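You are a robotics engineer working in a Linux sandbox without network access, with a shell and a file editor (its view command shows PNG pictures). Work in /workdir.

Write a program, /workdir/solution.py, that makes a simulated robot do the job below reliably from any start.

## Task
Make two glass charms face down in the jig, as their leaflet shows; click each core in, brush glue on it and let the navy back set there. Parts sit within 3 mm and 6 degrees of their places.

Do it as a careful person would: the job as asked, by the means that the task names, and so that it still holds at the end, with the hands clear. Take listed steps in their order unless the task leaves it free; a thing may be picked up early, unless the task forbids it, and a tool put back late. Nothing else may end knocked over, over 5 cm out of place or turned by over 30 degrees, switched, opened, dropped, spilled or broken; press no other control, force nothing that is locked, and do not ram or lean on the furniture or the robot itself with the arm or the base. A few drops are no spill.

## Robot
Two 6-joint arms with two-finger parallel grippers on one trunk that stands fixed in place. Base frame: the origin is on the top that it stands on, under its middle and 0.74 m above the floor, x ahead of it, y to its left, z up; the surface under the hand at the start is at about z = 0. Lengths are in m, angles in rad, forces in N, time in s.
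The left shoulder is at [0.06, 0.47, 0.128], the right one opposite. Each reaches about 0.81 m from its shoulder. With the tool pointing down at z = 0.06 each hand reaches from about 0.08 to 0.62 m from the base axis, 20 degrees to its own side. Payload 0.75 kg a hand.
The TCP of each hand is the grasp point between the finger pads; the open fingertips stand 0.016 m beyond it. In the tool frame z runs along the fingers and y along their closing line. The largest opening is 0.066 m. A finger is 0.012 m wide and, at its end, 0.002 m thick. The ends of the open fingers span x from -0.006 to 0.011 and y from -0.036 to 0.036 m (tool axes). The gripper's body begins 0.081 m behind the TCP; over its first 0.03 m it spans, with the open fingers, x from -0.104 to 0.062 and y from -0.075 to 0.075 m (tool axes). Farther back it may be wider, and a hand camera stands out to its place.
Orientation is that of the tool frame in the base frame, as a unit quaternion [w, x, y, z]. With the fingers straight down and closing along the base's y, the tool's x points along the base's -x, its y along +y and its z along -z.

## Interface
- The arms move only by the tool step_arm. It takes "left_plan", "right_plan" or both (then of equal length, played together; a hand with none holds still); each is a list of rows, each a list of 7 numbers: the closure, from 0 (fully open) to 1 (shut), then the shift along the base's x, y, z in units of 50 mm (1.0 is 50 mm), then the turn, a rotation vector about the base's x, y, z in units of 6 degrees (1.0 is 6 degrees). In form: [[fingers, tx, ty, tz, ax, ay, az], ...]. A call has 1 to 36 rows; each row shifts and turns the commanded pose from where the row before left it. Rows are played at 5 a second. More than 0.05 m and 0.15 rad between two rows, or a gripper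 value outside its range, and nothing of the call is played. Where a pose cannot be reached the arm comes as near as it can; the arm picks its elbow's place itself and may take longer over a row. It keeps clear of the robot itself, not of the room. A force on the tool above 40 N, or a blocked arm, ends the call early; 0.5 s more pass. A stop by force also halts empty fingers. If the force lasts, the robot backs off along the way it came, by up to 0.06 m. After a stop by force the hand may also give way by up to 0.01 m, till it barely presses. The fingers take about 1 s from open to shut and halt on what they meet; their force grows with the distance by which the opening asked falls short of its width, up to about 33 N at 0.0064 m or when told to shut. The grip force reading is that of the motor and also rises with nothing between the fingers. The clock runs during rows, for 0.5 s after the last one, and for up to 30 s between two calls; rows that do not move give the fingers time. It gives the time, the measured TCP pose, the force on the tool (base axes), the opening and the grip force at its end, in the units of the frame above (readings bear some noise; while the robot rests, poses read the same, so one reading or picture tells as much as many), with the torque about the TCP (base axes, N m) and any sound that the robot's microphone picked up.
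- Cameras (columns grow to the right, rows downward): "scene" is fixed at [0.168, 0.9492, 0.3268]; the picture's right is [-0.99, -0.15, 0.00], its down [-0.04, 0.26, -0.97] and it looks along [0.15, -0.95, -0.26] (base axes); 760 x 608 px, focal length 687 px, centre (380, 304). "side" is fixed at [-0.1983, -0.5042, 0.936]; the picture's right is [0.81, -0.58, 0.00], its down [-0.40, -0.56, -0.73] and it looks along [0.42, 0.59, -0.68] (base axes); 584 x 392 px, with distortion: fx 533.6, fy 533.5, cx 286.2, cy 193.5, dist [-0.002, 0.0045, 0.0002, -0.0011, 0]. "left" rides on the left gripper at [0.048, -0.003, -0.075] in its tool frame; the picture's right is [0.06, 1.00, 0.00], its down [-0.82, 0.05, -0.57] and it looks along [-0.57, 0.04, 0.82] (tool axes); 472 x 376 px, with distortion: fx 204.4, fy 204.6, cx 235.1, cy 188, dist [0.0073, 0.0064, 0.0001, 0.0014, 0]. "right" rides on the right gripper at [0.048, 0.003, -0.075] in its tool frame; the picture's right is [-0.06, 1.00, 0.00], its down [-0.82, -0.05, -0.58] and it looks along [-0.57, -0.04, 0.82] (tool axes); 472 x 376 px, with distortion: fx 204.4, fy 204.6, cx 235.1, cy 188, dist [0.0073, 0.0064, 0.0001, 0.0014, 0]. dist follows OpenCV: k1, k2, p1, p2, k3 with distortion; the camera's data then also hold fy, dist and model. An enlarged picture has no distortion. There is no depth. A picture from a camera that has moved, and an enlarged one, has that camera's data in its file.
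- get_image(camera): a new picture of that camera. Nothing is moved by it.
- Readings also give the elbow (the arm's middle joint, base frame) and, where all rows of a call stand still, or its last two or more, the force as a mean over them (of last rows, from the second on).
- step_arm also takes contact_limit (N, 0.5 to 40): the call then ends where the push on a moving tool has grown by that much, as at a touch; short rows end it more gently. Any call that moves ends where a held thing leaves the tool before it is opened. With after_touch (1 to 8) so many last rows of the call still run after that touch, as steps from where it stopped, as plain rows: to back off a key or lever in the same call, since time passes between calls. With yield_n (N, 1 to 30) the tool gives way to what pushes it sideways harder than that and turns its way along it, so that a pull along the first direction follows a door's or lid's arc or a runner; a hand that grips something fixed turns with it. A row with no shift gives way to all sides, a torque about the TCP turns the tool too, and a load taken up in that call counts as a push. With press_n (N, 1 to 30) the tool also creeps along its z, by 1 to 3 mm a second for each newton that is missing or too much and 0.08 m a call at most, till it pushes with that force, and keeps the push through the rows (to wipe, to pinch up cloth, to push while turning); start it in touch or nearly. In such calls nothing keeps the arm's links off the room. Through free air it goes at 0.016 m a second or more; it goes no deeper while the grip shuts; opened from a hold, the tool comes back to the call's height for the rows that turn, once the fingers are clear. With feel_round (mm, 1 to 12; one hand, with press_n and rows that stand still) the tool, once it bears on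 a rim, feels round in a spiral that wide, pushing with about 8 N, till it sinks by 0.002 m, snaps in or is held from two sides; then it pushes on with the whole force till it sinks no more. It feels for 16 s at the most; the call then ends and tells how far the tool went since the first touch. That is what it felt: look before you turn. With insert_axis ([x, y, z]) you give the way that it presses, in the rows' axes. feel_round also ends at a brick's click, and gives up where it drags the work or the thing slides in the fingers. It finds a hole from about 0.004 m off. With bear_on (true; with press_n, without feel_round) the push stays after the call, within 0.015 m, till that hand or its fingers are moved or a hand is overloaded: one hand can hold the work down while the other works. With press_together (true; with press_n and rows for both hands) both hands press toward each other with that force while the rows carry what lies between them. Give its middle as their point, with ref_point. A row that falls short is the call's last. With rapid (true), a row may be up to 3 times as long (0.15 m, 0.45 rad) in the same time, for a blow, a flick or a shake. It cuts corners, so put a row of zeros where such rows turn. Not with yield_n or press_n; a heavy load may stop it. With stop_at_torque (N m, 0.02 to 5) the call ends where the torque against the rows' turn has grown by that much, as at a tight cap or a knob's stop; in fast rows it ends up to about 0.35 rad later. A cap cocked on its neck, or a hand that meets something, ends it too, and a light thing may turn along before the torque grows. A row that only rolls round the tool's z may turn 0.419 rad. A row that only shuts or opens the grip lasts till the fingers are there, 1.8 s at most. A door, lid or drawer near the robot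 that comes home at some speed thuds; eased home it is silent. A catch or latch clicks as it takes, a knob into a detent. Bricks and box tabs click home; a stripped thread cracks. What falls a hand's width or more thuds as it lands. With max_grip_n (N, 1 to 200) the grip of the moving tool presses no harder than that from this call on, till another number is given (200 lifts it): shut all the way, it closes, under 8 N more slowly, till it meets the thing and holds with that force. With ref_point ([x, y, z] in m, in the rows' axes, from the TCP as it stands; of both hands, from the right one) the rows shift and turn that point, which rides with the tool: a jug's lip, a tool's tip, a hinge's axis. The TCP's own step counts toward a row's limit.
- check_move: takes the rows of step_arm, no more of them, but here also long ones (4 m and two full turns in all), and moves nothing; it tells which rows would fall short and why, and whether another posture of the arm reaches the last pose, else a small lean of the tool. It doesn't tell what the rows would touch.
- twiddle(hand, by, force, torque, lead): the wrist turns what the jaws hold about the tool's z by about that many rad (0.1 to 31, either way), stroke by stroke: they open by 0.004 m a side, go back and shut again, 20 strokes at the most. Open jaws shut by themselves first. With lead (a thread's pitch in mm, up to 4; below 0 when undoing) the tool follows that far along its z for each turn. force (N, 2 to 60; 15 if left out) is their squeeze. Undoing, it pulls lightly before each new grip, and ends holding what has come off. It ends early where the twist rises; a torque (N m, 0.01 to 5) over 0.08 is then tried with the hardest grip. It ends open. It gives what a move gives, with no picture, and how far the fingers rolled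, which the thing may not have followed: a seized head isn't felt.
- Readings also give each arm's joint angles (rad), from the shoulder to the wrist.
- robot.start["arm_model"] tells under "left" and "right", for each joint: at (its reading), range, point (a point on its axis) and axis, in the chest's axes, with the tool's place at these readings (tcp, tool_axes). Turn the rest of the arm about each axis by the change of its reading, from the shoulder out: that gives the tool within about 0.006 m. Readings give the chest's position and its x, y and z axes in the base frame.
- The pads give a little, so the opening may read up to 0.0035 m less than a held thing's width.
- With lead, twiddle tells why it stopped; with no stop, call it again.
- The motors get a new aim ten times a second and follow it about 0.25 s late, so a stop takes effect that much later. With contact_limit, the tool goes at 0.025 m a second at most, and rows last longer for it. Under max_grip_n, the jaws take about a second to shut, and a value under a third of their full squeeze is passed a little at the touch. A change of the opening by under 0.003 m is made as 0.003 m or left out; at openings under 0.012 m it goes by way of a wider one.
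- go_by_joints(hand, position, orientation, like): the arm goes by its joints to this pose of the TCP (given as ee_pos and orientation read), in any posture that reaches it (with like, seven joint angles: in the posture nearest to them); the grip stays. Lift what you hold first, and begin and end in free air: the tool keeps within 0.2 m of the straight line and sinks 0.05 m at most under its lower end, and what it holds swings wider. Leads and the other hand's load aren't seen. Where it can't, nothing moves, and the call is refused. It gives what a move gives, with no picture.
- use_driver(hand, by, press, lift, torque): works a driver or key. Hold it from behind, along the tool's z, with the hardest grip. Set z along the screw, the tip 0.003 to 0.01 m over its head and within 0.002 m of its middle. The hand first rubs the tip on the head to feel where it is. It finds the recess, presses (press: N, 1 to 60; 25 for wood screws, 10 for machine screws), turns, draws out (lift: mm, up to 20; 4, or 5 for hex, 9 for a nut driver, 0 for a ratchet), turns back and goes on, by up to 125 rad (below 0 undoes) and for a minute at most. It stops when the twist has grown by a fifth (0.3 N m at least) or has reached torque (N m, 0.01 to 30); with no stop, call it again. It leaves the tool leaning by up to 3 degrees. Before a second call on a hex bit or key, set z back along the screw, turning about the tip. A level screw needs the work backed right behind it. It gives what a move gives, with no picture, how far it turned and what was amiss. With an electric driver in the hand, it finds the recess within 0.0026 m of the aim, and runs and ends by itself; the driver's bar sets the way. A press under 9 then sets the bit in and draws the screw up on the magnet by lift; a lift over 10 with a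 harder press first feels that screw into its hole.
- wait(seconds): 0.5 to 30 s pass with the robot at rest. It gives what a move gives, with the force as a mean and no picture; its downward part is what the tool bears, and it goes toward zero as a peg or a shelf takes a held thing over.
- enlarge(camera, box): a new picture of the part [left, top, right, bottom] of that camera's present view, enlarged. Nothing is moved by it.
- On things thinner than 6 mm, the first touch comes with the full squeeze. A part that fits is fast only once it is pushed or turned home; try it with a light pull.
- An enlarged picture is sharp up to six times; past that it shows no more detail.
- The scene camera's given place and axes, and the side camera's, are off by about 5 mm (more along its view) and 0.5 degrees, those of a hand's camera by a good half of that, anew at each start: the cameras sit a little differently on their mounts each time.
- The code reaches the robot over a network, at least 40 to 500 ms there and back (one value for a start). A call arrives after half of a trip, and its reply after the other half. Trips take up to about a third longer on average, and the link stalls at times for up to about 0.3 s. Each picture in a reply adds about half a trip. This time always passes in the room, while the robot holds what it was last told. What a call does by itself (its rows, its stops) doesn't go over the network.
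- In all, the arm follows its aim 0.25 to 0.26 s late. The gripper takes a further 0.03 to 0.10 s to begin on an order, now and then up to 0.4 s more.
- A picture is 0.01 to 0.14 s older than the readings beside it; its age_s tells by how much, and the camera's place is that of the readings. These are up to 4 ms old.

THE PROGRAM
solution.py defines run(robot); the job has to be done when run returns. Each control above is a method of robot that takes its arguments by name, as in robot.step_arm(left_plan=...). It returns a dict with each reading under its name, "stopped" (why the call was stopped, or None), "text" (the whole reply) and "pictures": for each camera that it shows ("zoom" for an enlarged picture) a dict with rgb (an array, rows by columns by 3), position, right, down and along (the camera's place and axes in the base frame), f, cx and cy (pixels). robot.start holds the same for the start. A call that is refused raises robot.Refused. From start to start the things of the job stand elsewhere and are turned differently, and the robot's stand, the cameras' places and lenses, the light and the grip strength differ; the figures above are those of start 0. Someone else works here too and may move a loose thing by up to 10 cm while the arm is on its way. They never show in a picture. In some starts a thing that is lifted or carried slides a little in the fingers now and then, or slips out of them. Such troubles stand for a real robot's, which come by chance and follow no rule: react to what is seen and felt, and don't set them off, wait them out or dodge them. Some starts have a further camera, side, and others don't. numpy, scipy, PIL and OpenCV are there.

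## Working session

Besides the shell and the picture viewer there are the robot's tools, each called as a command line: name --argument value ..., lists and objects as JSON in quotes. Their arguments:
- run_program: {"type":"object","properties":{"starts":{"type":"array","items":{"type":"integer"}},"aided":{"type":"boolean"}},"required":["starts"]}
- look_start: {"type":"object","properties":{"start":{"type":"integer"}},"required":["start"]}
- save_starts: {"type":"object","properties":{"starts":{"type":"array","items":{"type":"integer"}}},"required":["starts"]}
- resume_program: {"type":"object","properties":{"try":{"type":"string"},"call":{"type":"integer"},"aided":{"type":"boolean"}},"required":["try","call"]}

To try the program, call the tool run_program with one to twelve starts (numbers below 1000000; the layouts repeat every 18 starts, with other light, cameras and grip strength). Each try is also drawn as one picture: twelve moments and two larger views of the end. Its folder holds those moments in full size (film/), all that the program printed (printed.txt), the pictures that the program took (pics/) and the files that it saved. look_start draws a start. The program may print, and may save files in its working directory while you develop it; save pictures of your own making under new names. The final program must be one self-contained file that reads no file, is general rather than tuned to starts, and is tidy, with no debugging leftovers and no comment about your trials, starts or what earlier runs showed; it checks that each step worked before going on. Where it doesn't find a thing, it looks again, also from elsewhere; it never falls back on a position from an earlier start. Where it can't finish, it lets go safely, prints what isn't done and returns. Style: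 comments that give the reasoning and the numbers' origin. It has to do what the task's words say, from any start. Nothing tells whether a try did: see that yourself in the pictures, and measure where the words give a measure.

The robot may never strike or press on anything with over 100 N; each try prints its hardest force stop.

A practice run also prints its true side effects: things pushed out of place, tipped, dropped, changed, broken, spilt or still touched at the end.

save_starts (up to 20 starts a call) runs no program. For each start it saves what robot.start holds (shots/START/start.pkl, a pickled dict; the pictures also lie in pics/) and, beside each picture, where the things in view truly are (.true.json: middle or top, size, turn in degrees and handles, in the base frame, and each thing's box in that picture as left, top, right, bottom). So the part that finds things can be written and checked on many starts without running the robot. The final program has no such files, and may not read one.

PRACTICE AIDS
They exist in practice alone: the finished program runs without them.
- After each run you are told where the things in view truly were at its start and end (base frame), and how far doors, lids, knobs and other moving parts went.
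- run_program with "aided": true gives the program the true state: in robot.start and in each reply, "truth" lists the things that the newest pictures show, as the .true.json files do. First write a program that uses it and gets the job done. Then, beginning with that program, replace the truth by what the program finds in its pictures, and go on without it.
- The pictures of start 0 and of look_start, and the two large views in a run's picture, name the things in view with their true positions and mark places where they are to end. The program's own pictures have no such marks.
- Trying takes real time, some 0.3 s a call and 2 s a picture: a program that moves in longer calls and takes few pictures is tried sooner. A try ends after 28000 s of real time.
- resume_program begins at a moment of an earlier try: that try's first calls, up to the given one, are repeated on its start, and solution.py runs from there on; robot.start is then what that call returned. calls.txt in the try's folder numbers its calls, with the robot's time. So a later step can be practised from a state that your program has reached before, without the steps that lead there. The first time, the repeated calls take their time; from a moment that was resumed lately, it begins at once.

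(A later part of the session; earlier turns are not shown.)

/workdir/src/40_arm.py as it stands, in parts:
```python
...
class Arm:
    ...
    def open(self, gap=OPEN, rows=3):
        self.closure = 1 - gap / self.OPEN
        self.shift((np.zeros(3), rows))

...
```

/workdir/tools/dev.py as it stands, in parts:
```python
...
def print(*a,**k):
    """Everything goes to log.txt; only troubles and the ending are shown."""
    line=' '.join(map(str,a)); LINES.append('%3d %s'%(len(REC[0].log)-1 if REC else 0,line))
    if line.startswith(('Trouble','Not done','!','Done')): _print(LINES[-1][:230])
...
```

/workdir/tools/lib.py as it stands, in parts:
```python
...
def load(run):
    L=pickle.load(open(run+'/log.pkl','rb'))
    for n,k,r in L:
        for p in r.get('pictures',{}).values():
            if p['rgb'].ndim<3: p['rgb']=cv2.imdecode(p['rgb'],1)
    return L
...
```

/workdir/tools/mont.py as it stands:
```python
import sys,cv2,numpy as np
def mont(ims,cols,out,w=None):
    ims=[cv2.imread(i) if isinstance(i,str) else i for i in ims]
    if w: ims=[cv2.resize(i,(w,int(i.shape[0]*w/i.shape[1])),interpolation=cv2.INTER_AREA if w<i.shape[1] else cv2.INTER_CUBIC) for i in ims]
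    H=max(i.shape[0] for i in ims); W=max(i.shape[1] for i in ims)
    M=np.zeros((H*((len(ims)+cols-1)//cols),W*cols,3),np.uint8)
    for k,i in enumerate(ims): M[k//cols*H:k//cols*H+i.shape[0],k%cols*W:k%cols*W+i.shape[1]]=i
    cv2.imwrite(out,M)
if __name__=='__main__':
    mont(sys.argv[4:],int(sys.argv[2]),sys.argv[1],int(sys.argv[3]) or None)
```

run_program --starts '[116,117,118,119,120,121,122,123,124,125,126,127]'

```text
start 116: the program ran to its end; ended at 1468 s after 528 calls; force stops 0; side effects: none; picture: runs/108_start116/film.png
truly, at the start (base frame, m): brass bezel middle [0.463, 0.216, 0.004], turned -27.0 degrees; glass cabochon middle [0.276, 0.457, 0.018], turned -111.0 degrees; picture disc middle [0.326, 0.363, 0.019], turned -111.0 degrees; navy card back middle [0.393, 0.337, 0.019], turned -111.0 degrees; brass bezel middle [0.267, 0.132, 0.004], turned -153.0 degrees; glass cabochon middle [0.228, -0.057, 0.018], turned -95.0 degrees; picture disc middle [0.314, 0.006, 0.019], turned -95.0 degrees; navy card back middle [0.386, 0.0, 0.019], turned -95.0 degrees; inked core middle [0.351, 0.428, 0.02], turned -111.0 degrees; inked core middle [0.308, -0.064, 0.02], turned -95.0 degrees; album page middle [0.425, -0.463, 0.017], turned -90.0 degrees; album page middle [0.425, -0.551, 0.017], turned -90.0 degrees; album front cover middle [0.425, -0.375, 0.018], turned -90.0 degrees; page board middle [0.425, -0.375, 0.008], turned -90.0 degrees; nut board middle [0.295, -0.525, 0.004], turned -90.0 degrees; album back cover middle [0.285, -0.375, 0.012], turned -90.0 degrees
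truly, at the end (base frame, m): brass bezel middle [0.344, 0.2, 0.024], turned -91.0 degrees; glass cabochon middle [0.334, 0.2, 0.02], turned -89.0 degrees; picture disc middle [0.334, 0.2, 0.024], turned -89.0 degrees; navy card back middle [0.335, 0.2, 0.028], turned -90.0 degrees; brass bezel middle [0.344, 0.12, 0.024], turned -90.0 degrees; glass cabochon middle [0.334, 0.121, 0.02], turned -90.0 degrees; picture disc middle [0.334, 0.12, 0.024], turned -90.0 degrees; navy card back middle [0.334, 0.12, 0.028], turned -89.0 degrees; inked core middle [0.334, 0.2, 0.026], turned -90.0 degrees; inked core middle [0.334, 0.12, 0.026], turned -90.0 degrees; album page middle [0.425, -0.463, 0.017], turned -90.0 degrees; album page middle [0.425, -0.551, 0.017], turned -90.0 degrees; album front cover middle [0.425, -0.375, 0.018], turned -90.0 degrees; page board middle [0.425, -0.375, 0.008], turned -90.0 degrees; nut board middle [0.295, -0.525, 0.004], turned -90.0 degrees; album back cover middle [0.285, -0.375, 0.012], turned -90.0 degrees
Trouble: the right bezel lies askew.
Trouble: the held thing has left the fingers.
Trouble: the left core isn't in the bezel.
Done: both charms are made.

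start 117: the program ran to its end; ended at 1265 s after 438 calls; force stops 0; side effects: none; picture: runs/108_start117/film.png
truly, at the start (base frame, m): brass bezel middle [0.415, 0.097, 0.004], turned 91.0 degrees; glass cabochon middle [0.17, 0.351, 0.018], turned -77.0 degrees; picture disc middle [0.264, 0.3, 0.019], turned -77.0 degrees; navy card back middle [0.334, 0.316, 0.019], turned -77.0 degrees; brass bezel middle [0.2, 0.191, 0.004], turned 62.0 degrees; glass cabochon middle [0.235, -0.08, 0.018], turned -83.0 degrees; picture disc middle [0.306, -0.001, 0.019], turned -83.0 degrees; navy card back middle [0.378, 0.008, 0.019], turned -83.0 degrees; inked core middle [0.248, 0.369, 0.02], turned -77.0 degrees; inked core middle [0.315, -0.071, 0.02], turned -83.0 degrees; album page middle [0.375, -0.463, 0.017], turned -90.0 degrees; album page middle [0.375, -0.551, 0.017], turned -90.0 degrees; album front cover middle [0.375, -0.375, 0.018], turned -90.0 degrees; album leaflet middle [0.559, -0.375, 0.133], turned -90.0 degrees; page board middle [0.375, -0.375, 0.008], turned -90.0 degrees; nut board middle [0.245, -0.525, 0.004], turned -90.0 degrees
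truly, at the end (base frame, m): brass bezel middle [0.294, 0.12, 0.024], turned -93.0 degrees; glass cabochon middle [0.284, 0.201, 0.02], turned -90.0 degrees; picture disc middle [0.284, 0.201, 0.024], turned -90.0 degrees; navy card back middle [0.285, 0.2, 0.028], turned -91.0 degrees; brass bezel middle [0.294, 0.201, 0.024], turned -89.0 degrees; glass cabochon middle [0.284, 0.12, 0.02], turned -90.0 degrees; picture disc middle [0.284, 0.12, 0.024], turned -90.0 degrees; navy card back middle [0.285, 0.12, 0.028], turned -90.0 degrees; inked core middle [0.285, 0.201, 0.026], turned -90.0 degrees; inked core middle [0.284, 0.12, 0.026], turned -90.0 degrees; album page middle [0.375, -0.463, 0.017], turned -90.0 degrees; album page middle [0.375, -0.551, 0.017], turned -90.0 degrees; album front cover middle [0.375, -0.375, 0.018], turned -90.0 degrees; album leaflet middle [0.559, -0.375, 0.133], turned -90.0 degrees; page board middle [0.375, -0.375, 0.008], turned -90.0 degrees; left layer board middle [0.251, 0.333, 0.009], turned -77.0 degrees
Done: both charms are made.

start 118: the program ran to its end; ended at 1252 s after 457 calls; force stops 0; side effects: none; picture: runs/108_start118/film.png
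truly, at the start (base frame, m): brass bezel middle [0.408, 0.092, 0.004], turned -137.0 degrees; glass cabochon middle [0.212, 0.45, 0.018], turned -88.0 degrees; picture disc middle [0.294, 0.383, 0.019], turned -88.0 degrees; navy card back middle [0.366, 0.385, 0.019], turned -88.0 degrees; brass bezel middle [0.144, 0.102, 0.004], turned 92.0 degrees; glass cabochon middle [0.25, -0.08, 0.018], turned -90.0 degrees; picture disc middle [0.33, -0.01, 0.019], turned -90.0 degrees; navy card back middle [0.402, -0.01, 0.019], turned -90.0 degrees; inked core middle [0.292, 0.453, 0.02], turned -88.0 degrees; inked core middle [0.33, -0.08, 0.02], turned -90.0 degrees; album page middle [0.375, -0.463, 0.017], turned -90.0 degrees; album page middle [0.375, -0.551, 0.017], turned -90.0 degrees; album front cover middle [0.375, -0.375, 0.018], turned -90.0 degrees; album leaflet middle [0.559, -0.375, 0.133], turned -90.0 degrees; page board middle [0.375, -0.375, 0.008], turned -90.0 degrees; sample charm middle [0.366, 0.455, 0.014], turned -88.0 degrees
truly, at the end (base frame, m): brass bezel middle [0.294, 0.12, 0.024], turned -90.0 degrees; glass cabochon middle [0.284, 0.201, 0.02], turned -89.0 degrees; picture disc middle [0.284, 0.2, 0.024], turned -89.0 degrees; navy card back middle [0.284, 0.2, 0.028], turned -90.0 degrees; brass bezel middle [0.294, 0.201, 0.024], turned -88.0 degrees; glass cabochon middle [0.284, 0.12, 0.02], turned -89.0 degrees; picture disc middle [0.284, 0.12, 0.024], turned -92.0 degrees; navy card back middle [0.285, 0.12, 0.028], turned -90.0 degrees; inked core middle [0.284, 0.2, 0.026], turned -89.0 degrees; inked core middle [0.285, 0.12, 0.026], turned -90.0 degrees; album page middle [0.375, -0.463, 0.017], turned -90.0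 degrees; album page middle [0.375, -0.551, 0.017], turned -90.0 degrees; album front cover middle [0.375, -0.375, 0.018], turned -90.0 degrees; album leaflet middle [0.559, -0.375, 0.133], turned -90.0 degrees; page board middle [0.375, -0.375, 0.008], turned -90.0 degrees; nut board middle [0.245, -0.525, 0.004], turned -90.0 degrees
Trouble: the held thing has left the fingers.
Done: both charms are made.

start 119: the program ran to its end; ended at 1324 s after 450 calls; force stops 0; side effects: none; picture: runs/108_start119/film.png
truly, at the start (base frame, m): brass bezel middle [0.248, 0.277, 0.004], turned -47.0 degrees; glass cabochon middle [0.247, 0.465, 0.018], turned -100.0 degrees; picture disc middle [0.313, 0.382, 0.019], turned -100.0 degrees; navy card back middle [0.383, 0.369, 0.019], turned -100.0 degrees; brass bezel middle [0.385, 0.131, 0.004], turned 32.0 degrees; glass cabochon middle [0.241, -0.089, 0.018], turned -90.0 degrees; picture disc middle [0.321, -0.02, 0.019], turned -90.0 degrees; navy card back middle [0.393, -0.02, 0.019], turned -90.0 degrees; inked core middle [0.325, 0.451, 0.02], turned -100.0 degrees; inked core middle [0.321, -0.09, 0.02], turned -90.0 degrees; album page middle [0.375, -0.463, 0.017], turned -90.0 degrees; album page middle [0.375, -0.551, 0.017], turned -90.0 degrees; album front cover middle [0.375, -0.375, 0.018], turned -90.0 degrees; album leaflet middle [0.559, -0.375, 0.133], turned -90.0 degrees; page board middle [0.375, -0.375, 0.008], turned -90.0 degrees; nut board middle [0.245, -0.525, 0.004], turned -90.0 degrees
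truly, at the end (base frame, m): brass bezel middle [0.294, 0.201, 0.024], turned -89.0 degrees; glass cabochon middle [0.285, 0.201, 0.02], turned -89.0 degrees; picture disc middle [0.285, 0.201, 0.024], turned -90.0 degrees; navy card back middle [0.284, 0.2, 0.028], turned -90.0 degrees; brass bezel middle [0.294, 0.12, 0.024], turned -90.0 degrees; glass cabochon middle [0.284, 0.12, 0.02], turned -89.0 degrees; picture disc middle [0.284, 0.12, 0.024], turned -90.0 degrees; navy card back middle [0.284, 0.12, 0.028], turned -89.0 degrees; inked core middle [0.285, 0.201, 0.026], turned -90.0 degrees; inked core middle [0.284, 0.12, 0.026], turned -90.0 degrees; album page middle [0.375, -0.463, 0.017], turned -90.0 degrees; album page middle [0.375, -0.551, 0.017], turned -90.0 degrees; album front cover middle [0.375, -0.375, 0.018], turned -90.0 degrees; album leaflet middle [0.559, -0.375, 0.133], turned -90.0 degrees; page board middle [0.375, -0.375, 0.008], turned -90.0 degrees; nut board middle [0.245, -0.525, 0.004], turned -90.0 degrees
Trouble: the left bezel lies askew.
Done: both charms are made.

start 120: the program ran to its end; ended at 1343 s after 507 calls; force stops 0; side effects: none; picture: runs/108_start120/film.png
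truly, at the start (base frame, m): brass bezel middle [0.375, 0.475, 0.004], turned 80.0 degrees; glass cabochon middle [0.253, 0.374, 0.018], turned -84.0 degrees; picture disc middle [0.34, 0.313, 0.019], turned -84.0 degrees; navy card back middle [0.412, 0.321, 0.019], turned -84.0 degrees; brass bezel middle [0.152, -0.032, 0.004], turned 145.0 degrees; glass cabochon middle [0.253, -0.093, 0.018], turned -91.0 degrees; picture disc middle [0.334, -0.024, 0.019], turned -91.0 degrees; navy card back middle [0.406, -0.024, 0.019], turned -91.0 degrees; inked core middle [0.333, 0.383, 0.02], turned -84.0 degrees; inked core middle [0.333, -0.094, 0.02], turned -91.0 degrees; album page middle [0.375, -0.463, 0.017], turned -90.0 degrees; album page middle [0.375, -0.551, 0.017], turned -90.0 degrees; album front cover middle [0.375, -0.375, 0.018], turned -90.0 degrees; album leaflet middle [0.559, -0.375, 0.133], turned -90.0 degrees; page board middle [0.375, -0.375, 0.008], turned -90.0 degrees; nut board middle [0.245, -0.525, 0.004], turned -90.0 degrees
truly, at the end (base frame, m): brass bezel middle [0.294, 0.2, 0.024], turned -94.0 degrees; glass cabochon middle [0.284, 0.201, 0.02], turned -90.0 degrees; picture disc middle [0.285, 0.201, 0.024], turned -109.0 degrees; navy card back middle [0.284, 0.2, 0.028], turned -91.0 degrees; brass bezel middle [0.294, 0.12, 0.024], turned -91.0 degrees; glass cabochon middle [0.284, 0.12, 0.02], turned -91.0 degrees; picture disc middle [0.284, 0.121, 0.024], turned -91.0 degrees; navy card back middle [0.284, 0.119, 0.028], turned -90.0 degrees; inked core middle [0.285, 0.201, 0.026], turned -91.0 degrees; inked core middle [0.284, 0.12, 0.026], turned -90.0 degrees; album page middle [0.375, -0.463, 0.017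], turned -90.0 degrees; album page middle [0.375, -0.551, 0.017], turned -90.0 degrees; album front cover middle [0.375, -0.375, 0.018], turned -90.0 degrees; album leaflet middle [0.559, -0.375, 0.133], turned -90.0 degrees; page board middle [0.375, -0.375, 0.008], turned -90.0 degrees; nut board middle [0.245, -0.525, 0.004], turned -90.0 degrees
Trouble: the held thing has left the fingers.
Trouble: the held thing has left the fingers.
Trouble: the left picture isn't in the bezel.
Not done: the left picture's turn couldn't be checked.

start 121: the program ran to its end; ended at 1168 s after 417 calls; force stops 0; side effects: none; picture: runs/108_start121/film.png
truly, at the start (base frame, m): brass bezel middle [0.141, 0.134, 0.004], turned -50.0 degrees; glass cabochon middle [0.241, 0.447, 0.018], turned -100.0 degrees; picture disc middle [0.308, 0.364, 0.019], turned -100.0 degrees; navy card back middle [0.379, 0.352, 0.019], turned -100.0 degrees; brass bezel middle [0.389, 0.154, 0.004], turned 173.0 degrees; glass cabochon middle [0.125, -0.07, 0.018], turned -90.0 degrees; picture disc middle [0.206, -0.001, 0.019], turned -90.0 degrees; navy card back middle [0.278, -0.002, 0.019], turned -90.0 degrees; inked core middle [0.32, 0.433, 0.02], turned -100.0 degrees; inked core middle [0.205, -0.071, 0.02], turned -90.0 degrees; album page middle [0.375, -0.463, 0.017], turned -90.0 degrees; album page middle [0.375, -0.551, 0.017], turned -90.0 degrees; album front cover middle [0.375, -0.375, 0.018], turned -90.0 degrees; album leaflet middle [0.559, -0.375, 0.133], turned -90.0 degrees; page board middle [0.375, -0.375, 0.008], turned -90.0 degrees; nut board middle [0.245, -0.525, 0.004], turned -90.0 degrees
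truly, at the end (base frame, m): brass bezel middle [0.294, 0.12, 0.024], turned -90.0 degrees; glass cabochon middle [0.284, 0.201, 0.02], turned -89.0 degrees; picture disc middle [0.284, 0.2, 0.024], turned -90.0 degrees; navy card back middle [0.285, 0.2, 0.028], turned -90.0 degrees; brass bezel middle [0.294, 0.201, 0.024], turned -90.0 degrees; glass cabochon middle [0.285, 0.12, 0.02], turned -90.0 degrees; picture disc middle [0.285, 0.12, 0.024], turned -90.0 degrees; navy card back middle [0.284, 0.119, 0.028], turned -89.0 degrees; inked core middle [0.285, 0.201, 0.026], turned -90.0 degrees; inked core middle [0.285, 0.12, 0.026], turned -90.0 degrees; album page middle [0.375, -0.463, 0.017], turned -90.0 degrees; album page middle [0.375, -0.551, 0.017], turned -90.0 degrees; album front cover middle [0.375, -0.375, 0.018], turned -90.0 degrees; album leaflet middle [0.559, -0.375, 0.133], turned -90.0 degrees; page board middle [0.375, -0.375, 0.008], turned -90.0 degrees; nut board middle [0.245, -0.525, 0.004], turned -90.0 degrees
Done: both charms are made.

start 122: the program ran to its end; ended at 1349 s after 424 calls; force stops 0; side effects: none; picture: runs/108_start122/film.png
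truly, at the start (base frame, m): brass bezel middle [0.2, 0.145, 0.004], turned -145.0 degrees; glass cabochon middle [0.161, 0.36, 0.018], turned -78.0 degrees; picture disc middle [0.254, 0.309, 0.019], turned -78.0 degrees; navy card back middle [0.325, 0.324, 0.019], turned -78.0 degrees; brass bezel middle [0.375, 0.203, 0.004], turned 178.0 degrees; glass cabochon middle [0.208, -0.086, 0.018], turned -86.0 degrees; picture disc middle [0.283, -0.011, 0.019], turned -86.0 degrees; navy card back middle [0.355, -0.006, 0.019], turned -86.0 degrees; inked core middle [0.24, 0.377, 0.02], turned -78.0 degrees; inked core middle [0.288, -0.081, 0.02], turned -86.0 degrees; album page middle [0.375, -0.463, 0.017], turned -90.0 degrees; album page middle [0.375, -0.551, 0.017], turned -90.0 degrees; album front cover middle [0.375, -0.375, 0.018], turned -90.0 degrees; album leaflet middle [0.559, -0.375, 0.133], turned -90.0 degrees; page board middle [0.375, -0.375, 0.008], turned -90.0 degrees; sample charm middle [0.312, 0.393, 0.014], turned -78.0 degrees
truly, at the end (base frame, m): brass bezel middle [0.294, 0.121, 0.024], turned -89.0 degrees; glass cabochon middle [0.285, 0.2, 0.02], turned -90.0 degrees; picture disc middle [0.285, 0.201, 0.024], turned -89.0 degrees; navy card back middle [0.285, 0.202, 0.028], turned -90.0 degrees; brass bezel middle [0.294, 0.201, 0.024], turned -89.0 degrees; glass cabochon middle [0.284, 0.121, 0.02], turned -88.0 degrees; picture disc middle [0.285, 0.121, 0.024], turned -90.0 degrees; navy card back middle [0.285, 0.121, 0.028], turned -89.0 degrees; inked core middle [0.285, 0.201, 0.026], turned -90.0 degrees; inked core middle [0.285, 0.121, 0.026], turned -89.0 degrees; album page middle [0.375, -0.463, 0.017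], turned -90.0 degrees; album page middle [0.375, -0.551, 0.017], turned -90.0 degrees; album front cover middle [0.375, -0.375, 0.018], turned -90.0 degrees; album leaflet middle [0.559, -0.375, 0.133], turned -90.0 degrees; page board middle [0.375, -0.375, 0.008], turned -90.0 degrees; left layer board middle [0.242, 0.342, 0.009], turned -78.0 degrees
Done: both charms are made.

start 123: the program ran to its end; ended at 831 s after 357 calls; force stops 0; side effects: none; picture: runs/108_start123/film.png
truly, at the start (base frame, m): brass bezel middle [0.417, 0.176, 0.004], turned 149.0 degrees; glass cabochon middle [0.22, 0.432, 0.018], turned -110.0 degrees; picture disc middle [0.27, 0.339, 0.019], turned -110.0 degrees; navy card back middle [0.338, 0.314, 0.019], turned -110.0 degrees; brass bezel middle [0.148, 0.194, 0.004], turned -136.0 degrees; glass cabochon middle [0.228, -0.063, 0.018], turned -100.0 degrees; picture disc middle [0.319, -0.008, 0.019], turned -100.0 degrees; navy card back middle [0.39, -0.02, 0.019], turned -100.0 degrees; inked core middle [0.295, 0.404, 0.02], turned -110.0 degrees; inked core middle [0.307, -0.077, 0.02], turned -100.0 degrees; album page middle [0.375, -0.463, 0.017], turned -90.0 degrees; album page middle [0.375, -0.551, 0.017], turned -90.0 degrees; album front cover middle [0.375, -0.375, 0.018], turned -90.0 degrees; album leaflet middle [0.559, -0.375, 0.133], turned -90.0 degrees; page board middle [0.375, -0.375, 0.008], turned -90.0 degrees; sample charm middle [0.364, 0.379, 0.014], turned -110.0 degrees
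truly, at the end (base frame, m): brass bezel middle [0.294, 0.12, 0.024], turned -91.0 degrees; glass cabochon middle [0.286, 0.198, 0.026], turned 140.0 degrees; picture disc middle [0.27, 0.339, 0.019], turned -110.0 degrees; navy card back middle [0.338, 0.314, 0.019], turned -110.0 degrees; brass bezel middle [0.3, 0.19, 0.024], turned -120.0 degrees; glass cabochon middle [0.228, -0.063, 0.018], turned -100.0 degrees; picture disc middle [0.319, -0.008, 0.019], turned -100.0 degrees; navy card back middle [0.39, -0.02, 0.019], turned -100.0 degrees; inked core middle [0.295, 0.404, 0.02], turned -110.0 degrees; inked core middle [0.307, -0.077, 0.02], turned -100.0 degrees; album page middle [0.375, -0.463, 0.017], turned -90.0 degrees; album page middle [0.375, -0.551, 0.017], turned -90.0 degrees; album front cover middle [0.375, -0.375, 0.018], turned -90.0 degrees; album leaflet middle [0.559, -0.375, 0.133], turned -90.0 degrees; page board middle [0.375, -0.375, 0.008], turned -90.0 degrees; nut board middle [0.245, -0.525, 0.004], turned -90.0 degrees
Trouble: the held thing has left the fingers.
Trouble: the held thing has left the fingers.
Trouble: the left glass isn't in the bezel.
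Trouble: the left glass didn't lie right.
Trouble: the left glass didn't lie right.
Trouble: the left glass didn't lie right.
Trouble: the left glass didn't lie right.
Trouble: the left glass didn't lie right.
Trouble: the left glass didn't lie right.
Not done, because the left glass didn't lie right: laying the left glass, laying the right glass, laying the left picture, laying the right picture, laying the left core, clicking the left core in, laying the right core, clicking the right core in, gluing the left back on, gluing the right back on, checking the left bezel, checking the right bezel, letting the glue set.

start 124: the program ran to its end; ended at 1826 s after 629 calls; force stops 0; side effects: none; picture: runs/108_start124/film.png
truly, at the start (base frame, m): brass bezel middle [0.233, 0.377, 0.012], turned 33.0 degrees; glass cabochon middle [0.208, 0.458, 0.018], turned -102.0 degrees; picture disc middle [0.272, 0.373, 0.019], turned -102.0 degrees; navy card back middle [0.343, 0.359, 0.019], turned -102.0 degrees; brass bezel middle [0.392, 0.03, 0.009], turned -95.0 degrees; glass cabochon middle [0.25, -0.094, 0.018], turned -87.0 degrees; picture disc middle [0.327, -0.021, 0.019], turned -87.0 degrees; navy card back middle [0.399, -0.017, 0.019], turned -87.0 degrees; inked core middle [0.287, 0.442, 0.02], turned -102.0 degrees; inked core middle [0.33, -0.091, 0.02], turned -87.0 degrees; album page middle [0.375, -0.463, 0.017], turned -90.0 degrees; album page middle [0.375, -0.551, 0.017], turned -90.0 degrees; album front cover middle [0.375, -0.375, 0.018], turned -90.0 degrees; album leaflet middle [0.559, -0.375, 0.133], turned -90.0 degrees; page board middle [0.375, -0.375, 0.008], turned -90.0 degrees; nut board middle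 [0.245, -0.525, 0.004], turned -90.0 degrees
truly, at the end (base frame, m): brass bezel middle [0.294, 0.2, 0.024], turned -90.0 degrees; glass cabochon middle [0.284, 0.2, 0.02], turned -90.0 degrees; picture disc middle [0.284, 0.2, 0.024], turned -90.0 degrees; navy card back middle [0.284, 0.2, 0.028], turned -90.0 degrees; brass bezel middle [0.294, 0.119, 0.024], turned -90.0 degrees; glass cabochon middle [0.285, 0.12, 0.02], turned -89.0 degrees; picture disc middle [0.285, 0.119, 0.024], turned -90.0 degrees; navy card back middle [0.396, -0.01, 0.019], turned -86.0 degrees; inked core middle [0.284, 0.2, 0.026], turned -90.0 degrees; inked core middle [0.285, 0.119, 0.026], turned -90.0 degrees; brush glue middle [0.395, -0.08, 0.068], turned -84.0 degrees; album page middle [0.375, -0.463, 0.017], turned -90.0 degrees; right layer board middle [0.322, -0.051, 0.022], turned -86.0 degrees; album page middle [0.375, -0.551, 0.017], turned -90.0 degrees; album front cover middle [0.375, -0.375, 0.018], turned -90.0 degrees; album leaflet middle [0.559, -0.375, 0.133], turned -90.0 degrees
Trouble: no glue is seen on the right core.
Trouble: no glue is seen on the right core.
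Trouble: no glue is seen on the right core.
Trouble: no glue is seen on the right core.
Trouble: no glue is seen on the right core.
Trouble: no glue is seen on the right core.
Trouble: no glue is seen on the right core.
Trouble: no glue is seen on the right core.
Trouble: no glue is seen on the right core.
Not done, because no glue is seen on the right core: gluing the right back on, checking the left bezel, checking the right bezel, letting the glue set.

start 125: the program ran to its end; ended at 1188 s after 411 calls; force stops 0; side effects: none; picture: runs/108_start125/film.png
truly, at the start (base frame, m): brass bezel middle [0.403, 0.135, 0.004], turned -157.0 degrees; glass cabochon middle [0.208, 0.437, 0.018], turned -81.0 degrees; picture disc middle [0.298, 0.381, 0.019], turned -81.0 degrees; navy card back middle [0.369, 0.393, 0.019], turned -81.0 degrees; brass bezel middle [0.118, 0.194, 0.004], turned 43.0 degrees; glass cabochon middle [0.268, -0.091, 0.018], turned -88.0 degrees; picture disc middle [0.345, -0.018, 0.019], turned -88.0 degrees; navy card back middle [0.417, -0.016, 0.019], turned -88.0 degrees; inked core middle [0.287, 0.45, 0.02], turned -81.0 degrees; inked core middle [0.348, -0.088, 0.02], turned -88.0 degrees; album page middle [0.375, -0.463, 0.017], turned -90.0 degrees; album page middle [0.375, -0.551, 0.017], turned -90.0 degrees; album front cover middle [0.375, -0.375, 0.018], turned -90.0 degrees; album leaflet middle [0.559, -0.375, 0.133], turned -90.0 degrees; page board middle [0.375, -0.375, 0.008], turned -90.0 degrees; nut board middle [0.245, -0.525, 0.004], turned -90.0 degrees
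truly, at the end (base frame, m): brass bezel middle [0.294, 0.12, 0.024], turned -91.0 degrees; glass cabochon middle [0.284, 0.201, 0.02], turned -90.0 degrees; picture disc middle [0.284, 0.2, 0.024], turned -90.0 degrees; navy card back middle [0.284, 0.2, 0.028], turned -90.0 degrees; brass bezel middle [0.294, 0.2, 0.024], turned -90.0 degrees; glass cabochon middle [0.284, 0.12, 0.02], turned -91.0 degrees; picture disc middle [0.284, 0.12, 0.024], turned -91.0 degrees; navy card back middle [0.283, 0.12, 0.028], turned -90.0 degrees; inked core middle [0.284, 0.2, 0.026], turned -90.0 degrees; inked core middle [0.284, 0.12, 0.026], turned -90.0 degrees; album page middle [0.375, -0.463, 0.017], turned -90.0 degrees; album page middle [0.375, -0.551, 0.017], turned -90.0 degrees; album front cover middle [0.375, -0.375, 0.018], turned -90.0 degrees; album leaflet middle [0.559, -0.375, 0.133], turned -90.0 degrees; page board middle [0.375, -0.375, 0.008], turned -90.0 degrees; nut board middle [0.245, -0.525, 0.004], turned -90.0 degrees
Done: both charms are made.

start 126: the program ran to its end; ended at 1402 s after 449 calls; force stops 0; side effects: none; picture: runs/108_start126/film.png
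truly, at the start (base frame, m): brass bezel middle [0.447, 0.153, 0.004], turned 99.0 degrees; glass cabochon middle [0.224, 0.382, 0.018], turned -82.0 degrees; picture disc middle [0.313, 0.324, 0.019], turned -82.0 degrees; navy card back middle [0.384, 0.333, 0.019], turned -82.0 degrees; brass bezel middle [0.192, 0.097, 0.004], turned 159.0 degrees; glass cabochon middle [0.33, -0.083, 0.018], turned -93.0 degrees; picture disc middle [0.413, -0.017, 0.019], turned -93.0 degrees; navy card back middle [0.485, -0.02, 0.019], turned -93.0 degrees; inked core middle [0.303, 0.393, 0.02], turned -82.0 degrees; inked core middle [0.41, -0.087, 0.02], turned -93.0 degrees; album page middle [0.425, -0.463, 0.017], turned -90.0 degrees; album page middle [0.425, -0.551, 0.017], turned -90.0 degrees; album front cover middle [0.425, -0.375, 0.018], turned -90.0 degrees; page board middle [0.425, -0.375, 0.008], turned -90.0 degrees; nut board middle [0.295, -0.525, 0.004], turned -90.0 degrees; album back cover middle [0.285, -0.375, 0.012], turned -90.0 degrees
truly, at the end (base frame, m): brass bezel middle [0.344, 0.2, 0.024], turned -90.0 degrees; glass cabochon middle [0.335, 0.2, 0.02], turned -88.0 degrees; picture disc middle [0.335, 0.2, 0.024], turned -91.0 degrees; navy card back middle [0.335, 0.2, 0.028], turned -90.0 degrees; brass bezel middle [0.344, 0.12, 0.024], turned -91.0 degrees; glass cabochon middle [0.334, 0.12, 0.02], turned -90.0 degrees; picture disc middle [0.334, 0.12, 0.024], turned -90.0 degrees; navy card back middle [0.334, 0.12, 0.028], turned -90.0 degrees; inked core middle [0.335, 0.2, 0.026], turned -90.0 degrees; inked core middle [0.335, 0.12, 0.026], turned -91.0 degrees; album page middle [0.425, -0.463, 0.017], turned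 -90.0 degrees; album page middle [0.425, -0.551, 0.017], turned -90.0 degrees; album front cover middle [0.425, -0.375, 0.018], turned -90.0 degrees; page board middle [0.425, -0.375, 0.008], turned -90.0 degrees; nut board middle [0.295, -0.525, 0.004], turned -90.0 degrees; album back cover middle [0.285, -0.375, 0.012], turned -90.0 degrees
Trouble: the held thing has left the fingers.
Trouble: the left glass didn't lie right.
Done: both charms are made.

start 127: the program ran to its end; ended at 1467 s after 477 calls; force stops 0; side effects: none; picture: runs/108_start127/film.png
truly, at the start (base frame, m): brass bezel middle [0.409, 0.14, 0.004], turned -16.0 degrees; glass cabochon middle [0.272, 0.449, 0.018], turned -118.0 degrees; picture disc middle [0.31, 0.35, 0.019], turned -118.0 degrees; navy card back middle [0.374, 0.316, 0.019], turned -118.0 degrees; brass bezel middle [0.167, -0.104, 0.004], turned -29.0 degrees; glass cabochon middle [0.283, -0.077, 0.018], turned -89.0 degrees; picture disc middle [0.361, -0.005, 0.019], turned -89.0 degrees; navy card back middle [0.433, -0.004, 0.019], turned -89.0 degrees; inked core middle [0.343, 0.411, 0.02], turned -118.0 degrees; inked core middle [0.363, -0.075, 0.02], turned -89.0 degrees; album page middle [0.375, -0.463, 0.017], turned -90.0 degrees; album page middle [0.375, -0.551, 0.017], turned -90.0 degrees; album front cover middle [0.375, -0.375, 0.018], turned -90.0 degrees; album leaflet middle [0.559, -0.375, 0.133], turned -90.0 degrees; page board middle [0.375, -0.375, 0.008], turned -90.0 degrees; nut board middle [0.245, -0.525, 0.004], turned -90.0 degrees
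truly, at the end (base frame, m): brass bezel middle [0.294, 0.201, 0.024], turned -89.0 degrees; glass cabochon middle [0.284, 0.201, 0.02], turned -89.0 degrees; picture disc middle [0.285, 0.2, 0.024], turned -89.0 degrees; navy card back middle [0.285, 0.2, 0.028], turned -90.0 degrees; brass bezel middle [0.294, 0.12, 0.024], turned -89.0 degrees; glass cabochon middle [0.285, 0.12, 0.02], turned -90.0 degrees; picture disc middle [0.285, 0.12, 0.024], turned -90.0 degrees; navy card back middle [0.284, 0.119, 0.028], turned -90.0 degrees; inked core middle [0.285, 0.201, 0.026], turned -89.0 degrees; inked core middle [0.284, 0.12, 0.026], turned -90.0 degrees; album page middle [0.375, -0.463, 0.017], turned -90.0 degrees; album page middle [0.375, -0.551, 0.017], turned -90.0 degrees; album front cover middle [0.375, -0.375, 0.018], turned -90.0 degrees; album leaflet middle [0.559, -0.375, 0.133], turned -90.0 degrees; page board middle [0.375, -0.375, 0.008], turned -90.0 degrees; album page middle [0.375, -0.287, 0.017], turned -90.0 degrees
Trouble: the left bezel lies askew.
Done: both charms are made.
```

```bash
cd /workdir && A=runs/108_start124/pics; B=runs/108_start123/pics; C=runs/108_start120/pics
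ls $A | grep png | tail -26 | tr '\n' ' '; echo; ls $B | grep png | tail -32 | tr '\n' ' '; echo
python tools/mont.py /tmp/m1.png 4 400 $(ls $A/*.png | tail -28 | head -8) $(ls $A/*.png | tail -4)
python tools/mont.py /tmp/m2.png 4 400 $(ls $B/*.png | tail -16)
python - <<'E'
import json,glob
for f in sorted(glob.glob('/workdir/runs/108_start120/pics/*.json')):
    p=json.load(open(f))
    if p['position'][2]>0.28 and p['position'][1]>0.7 or 'scene' in f: print(f[-16:],p['position'],p['f'])
E
ls $C | grep png | tr '\n' ' '
```

```text
381_zoom.png 386_zoom.png 397_zoom.png 404_zoom.png 416_zoom.png 421_zoom.png 433_zoom.png 457_zoom.png 460_zoom.png 485_zoom.png 488_zoom.png 512_zoom.png 515_zoom.png 542_zoom.png 545_zoom.png 568_zoom.png 571_zoom.png 595_zoom.png 598_zoom.png 624_zoom.png 627_zoom.png 652_zoom.png 655_zoom.png 679_zoom.png 683_zoom.png 691_zoom.png 
153_zoom.png 157_zoom.png 168_zoom.png 170_zoom.png 172_zoom.png 175_left.png 177_left.png 179_left.png 181_left.png 183_left.png 185_left.png 187_zoom.png 190_zoom.png 192_zoom.png 194_zoom.png 196_zoom.png 199_zoom.png 203_zoom.png 221_zoom.png 223_zoom.png 227_zoom.png 266_zoom.png 268_zoom.png 272_zoom.png 283_zoom.png 287_zoom.png 300_zoom.png 318_zoom.png 337_zoom.png 355_zoom.png 373_zoom.png 391_zoom.png 
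s/000_scene.json [-0.1403, 0.8789, 0.5284] 691.7
000_left.png 000_right.png 000_scene.png 000_side.png 003_left.png 006_left.png 008_left.png 010_left.png 013_left.png 015_left.png 018_zoom.png 020_zoom.png 023_zoom.png 025_zoom.png 028_zoom.png 030_zoom.png 033_zoom.png 035_zoom.png 038_zoom.png 040_zoom.png 043_zoom.png 045_zoom.png 046_zoom.png 049_zoom.png 051_zoom.png 057_zoom.png 070_zoom.png 071_zoom.png 075_zoom.png 076_zoom.png 086_zoom.png 088_zoom.png 091_zoom.png 096_zoom.png 111_zoom.png 112_zoom.png 123_zoom.png 128_zoom.png 138_zoom.png 140_zoom.png 144_zoom.png 155_zoom.png 159_zoom.png 170_zoom.png 175_zoom.png 187_zoom.png 192_zoom.png 202_zoom.png 207_zoom.png 220_zoom.png 222_zoom.png 224_zoom.png 226_left.png 228_left.png 230_left.png 232_left.png 234_left.png 237_left.png 239_zoom.png 241_zoom.png 243_zoom.png 260_zoom.png 262_zoom.png 264_zoom.png 268_zoom.png 280_zoom.png 285_zoom.png 294_zoom.png 299_zoom.png 311_zoom.png 315_zoom.png 324_zoom.png 328_zoom.png 338_zoom.png 347_zoom.png 362_zoom.png 372_zoom.png 382_zoom.png 395_zoom.png 405_zoom.png 427_zoom.png 432_zoom.png 438_zoom.png 443_zoom.png 453_zoom.png 461_zoom.png 472_zoom.png 478_zoom.png 487_zoom.png 511_zoom.png 516_zoom.png 523_zoom.png 528_zoom.png 542_zoom.png 550_zoom.png 561_zoom.png 
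```

View /tmp/m1.png

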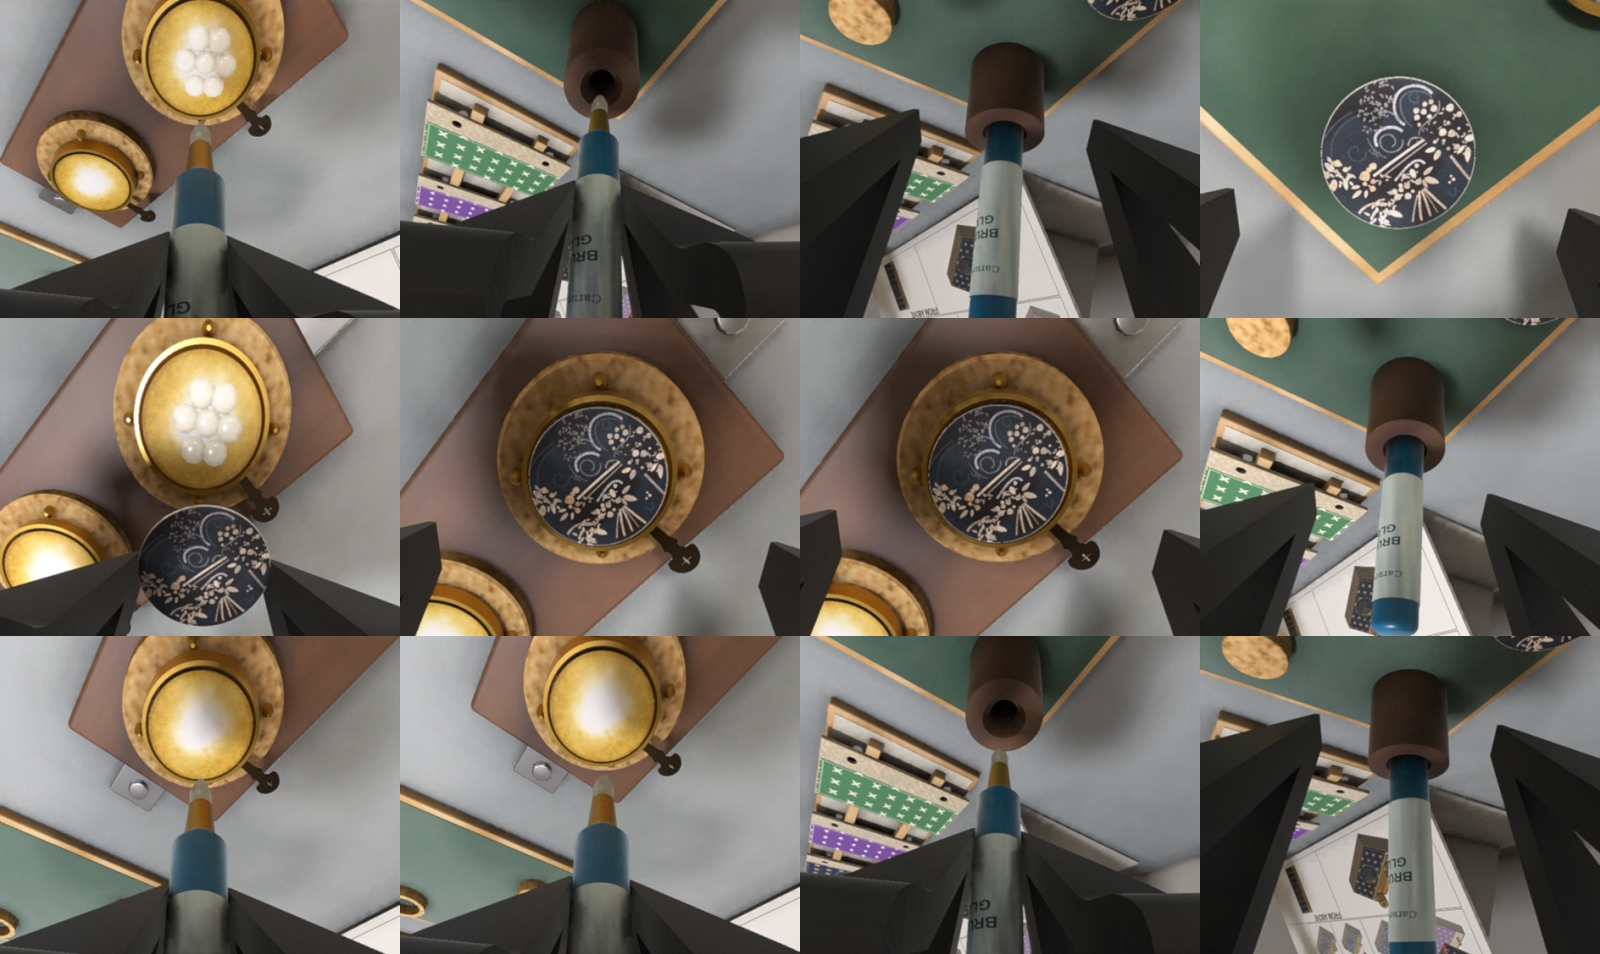

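View /tmp/m2.png

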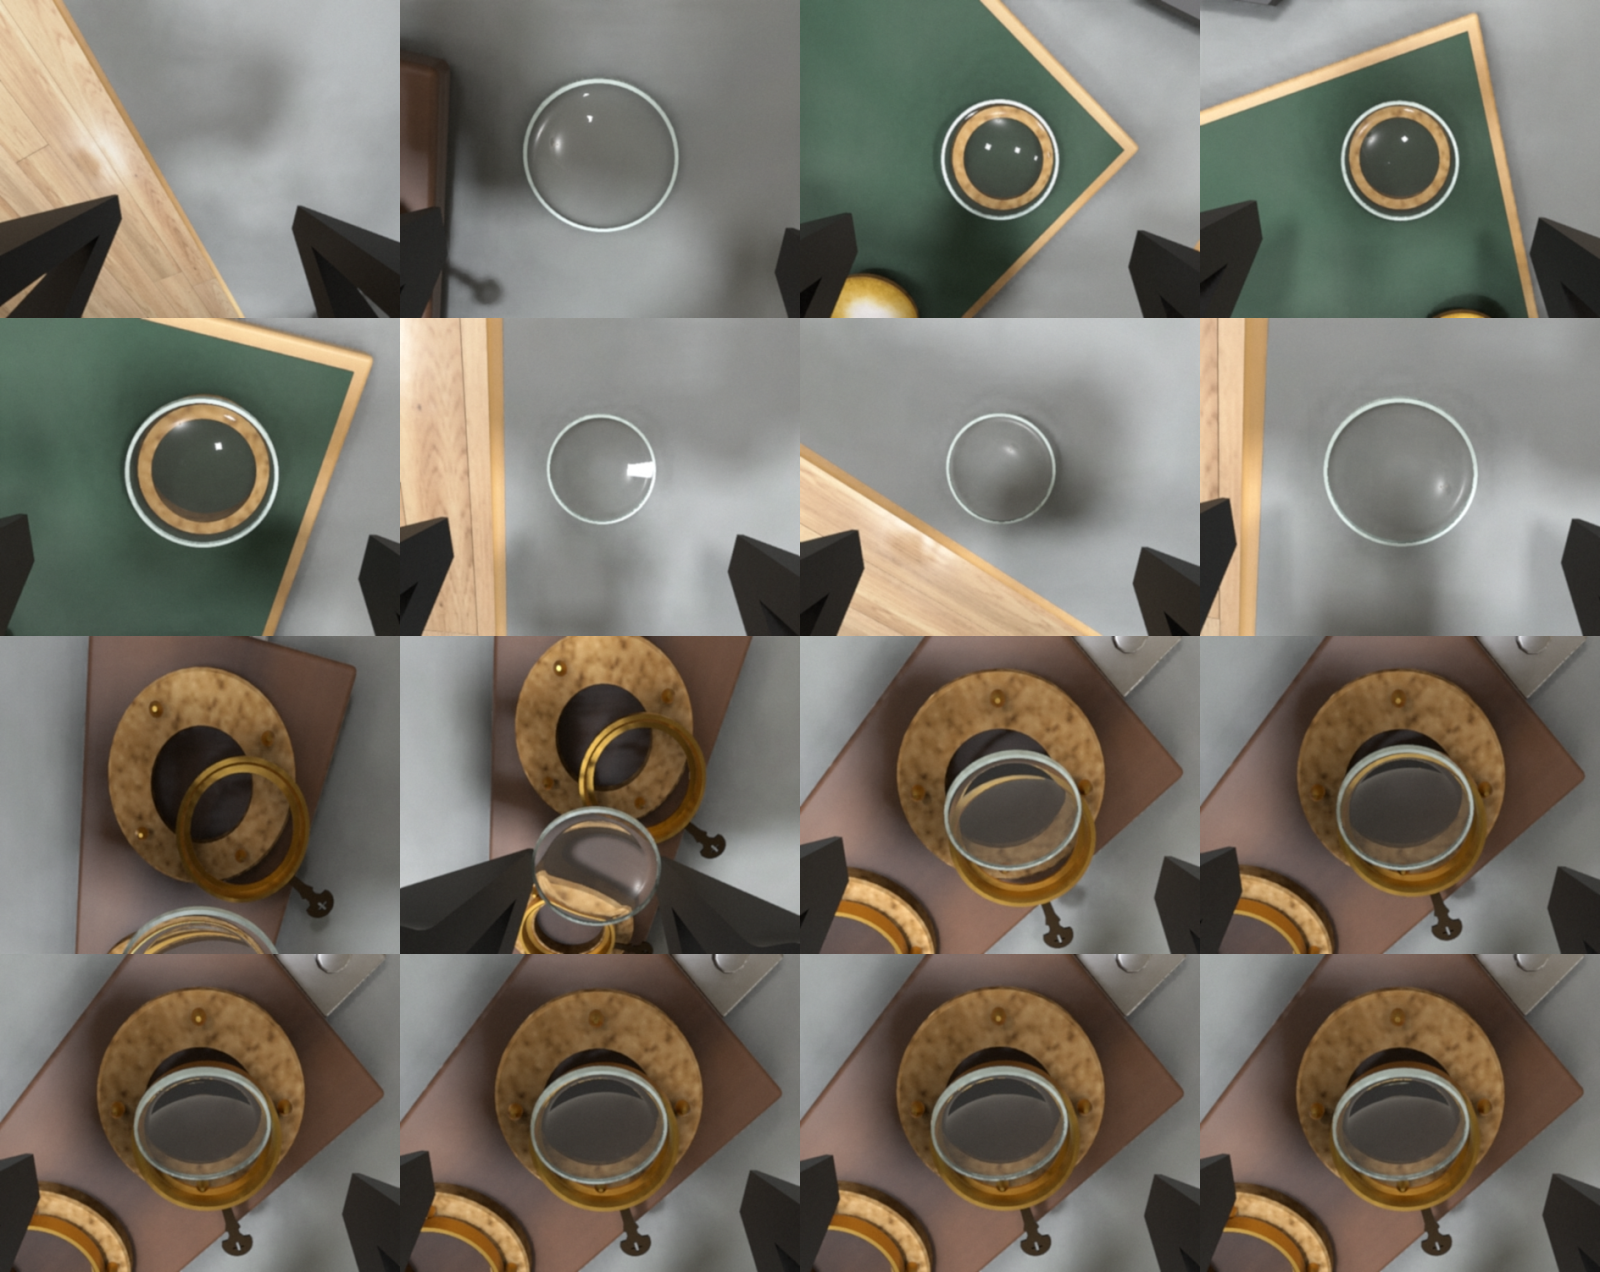

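save_starts --starts '[120,123,124]'

```text
shots/120: start.pkl, pics/000_scene.true.json, pics/000_right.true.json, pics/000_left.true.json, pics/000_side.true.json
shots/123: start.pkl, pics/000_scene.true.json, pics/000_right.true.json, pics/000_left.true.json, pics/000_side.true.json
shots/124: start.pkl, pics/000_scene.true.json, pics/000_right.true.json, pics/000_left.true.json, pics/000_side.true.json
```

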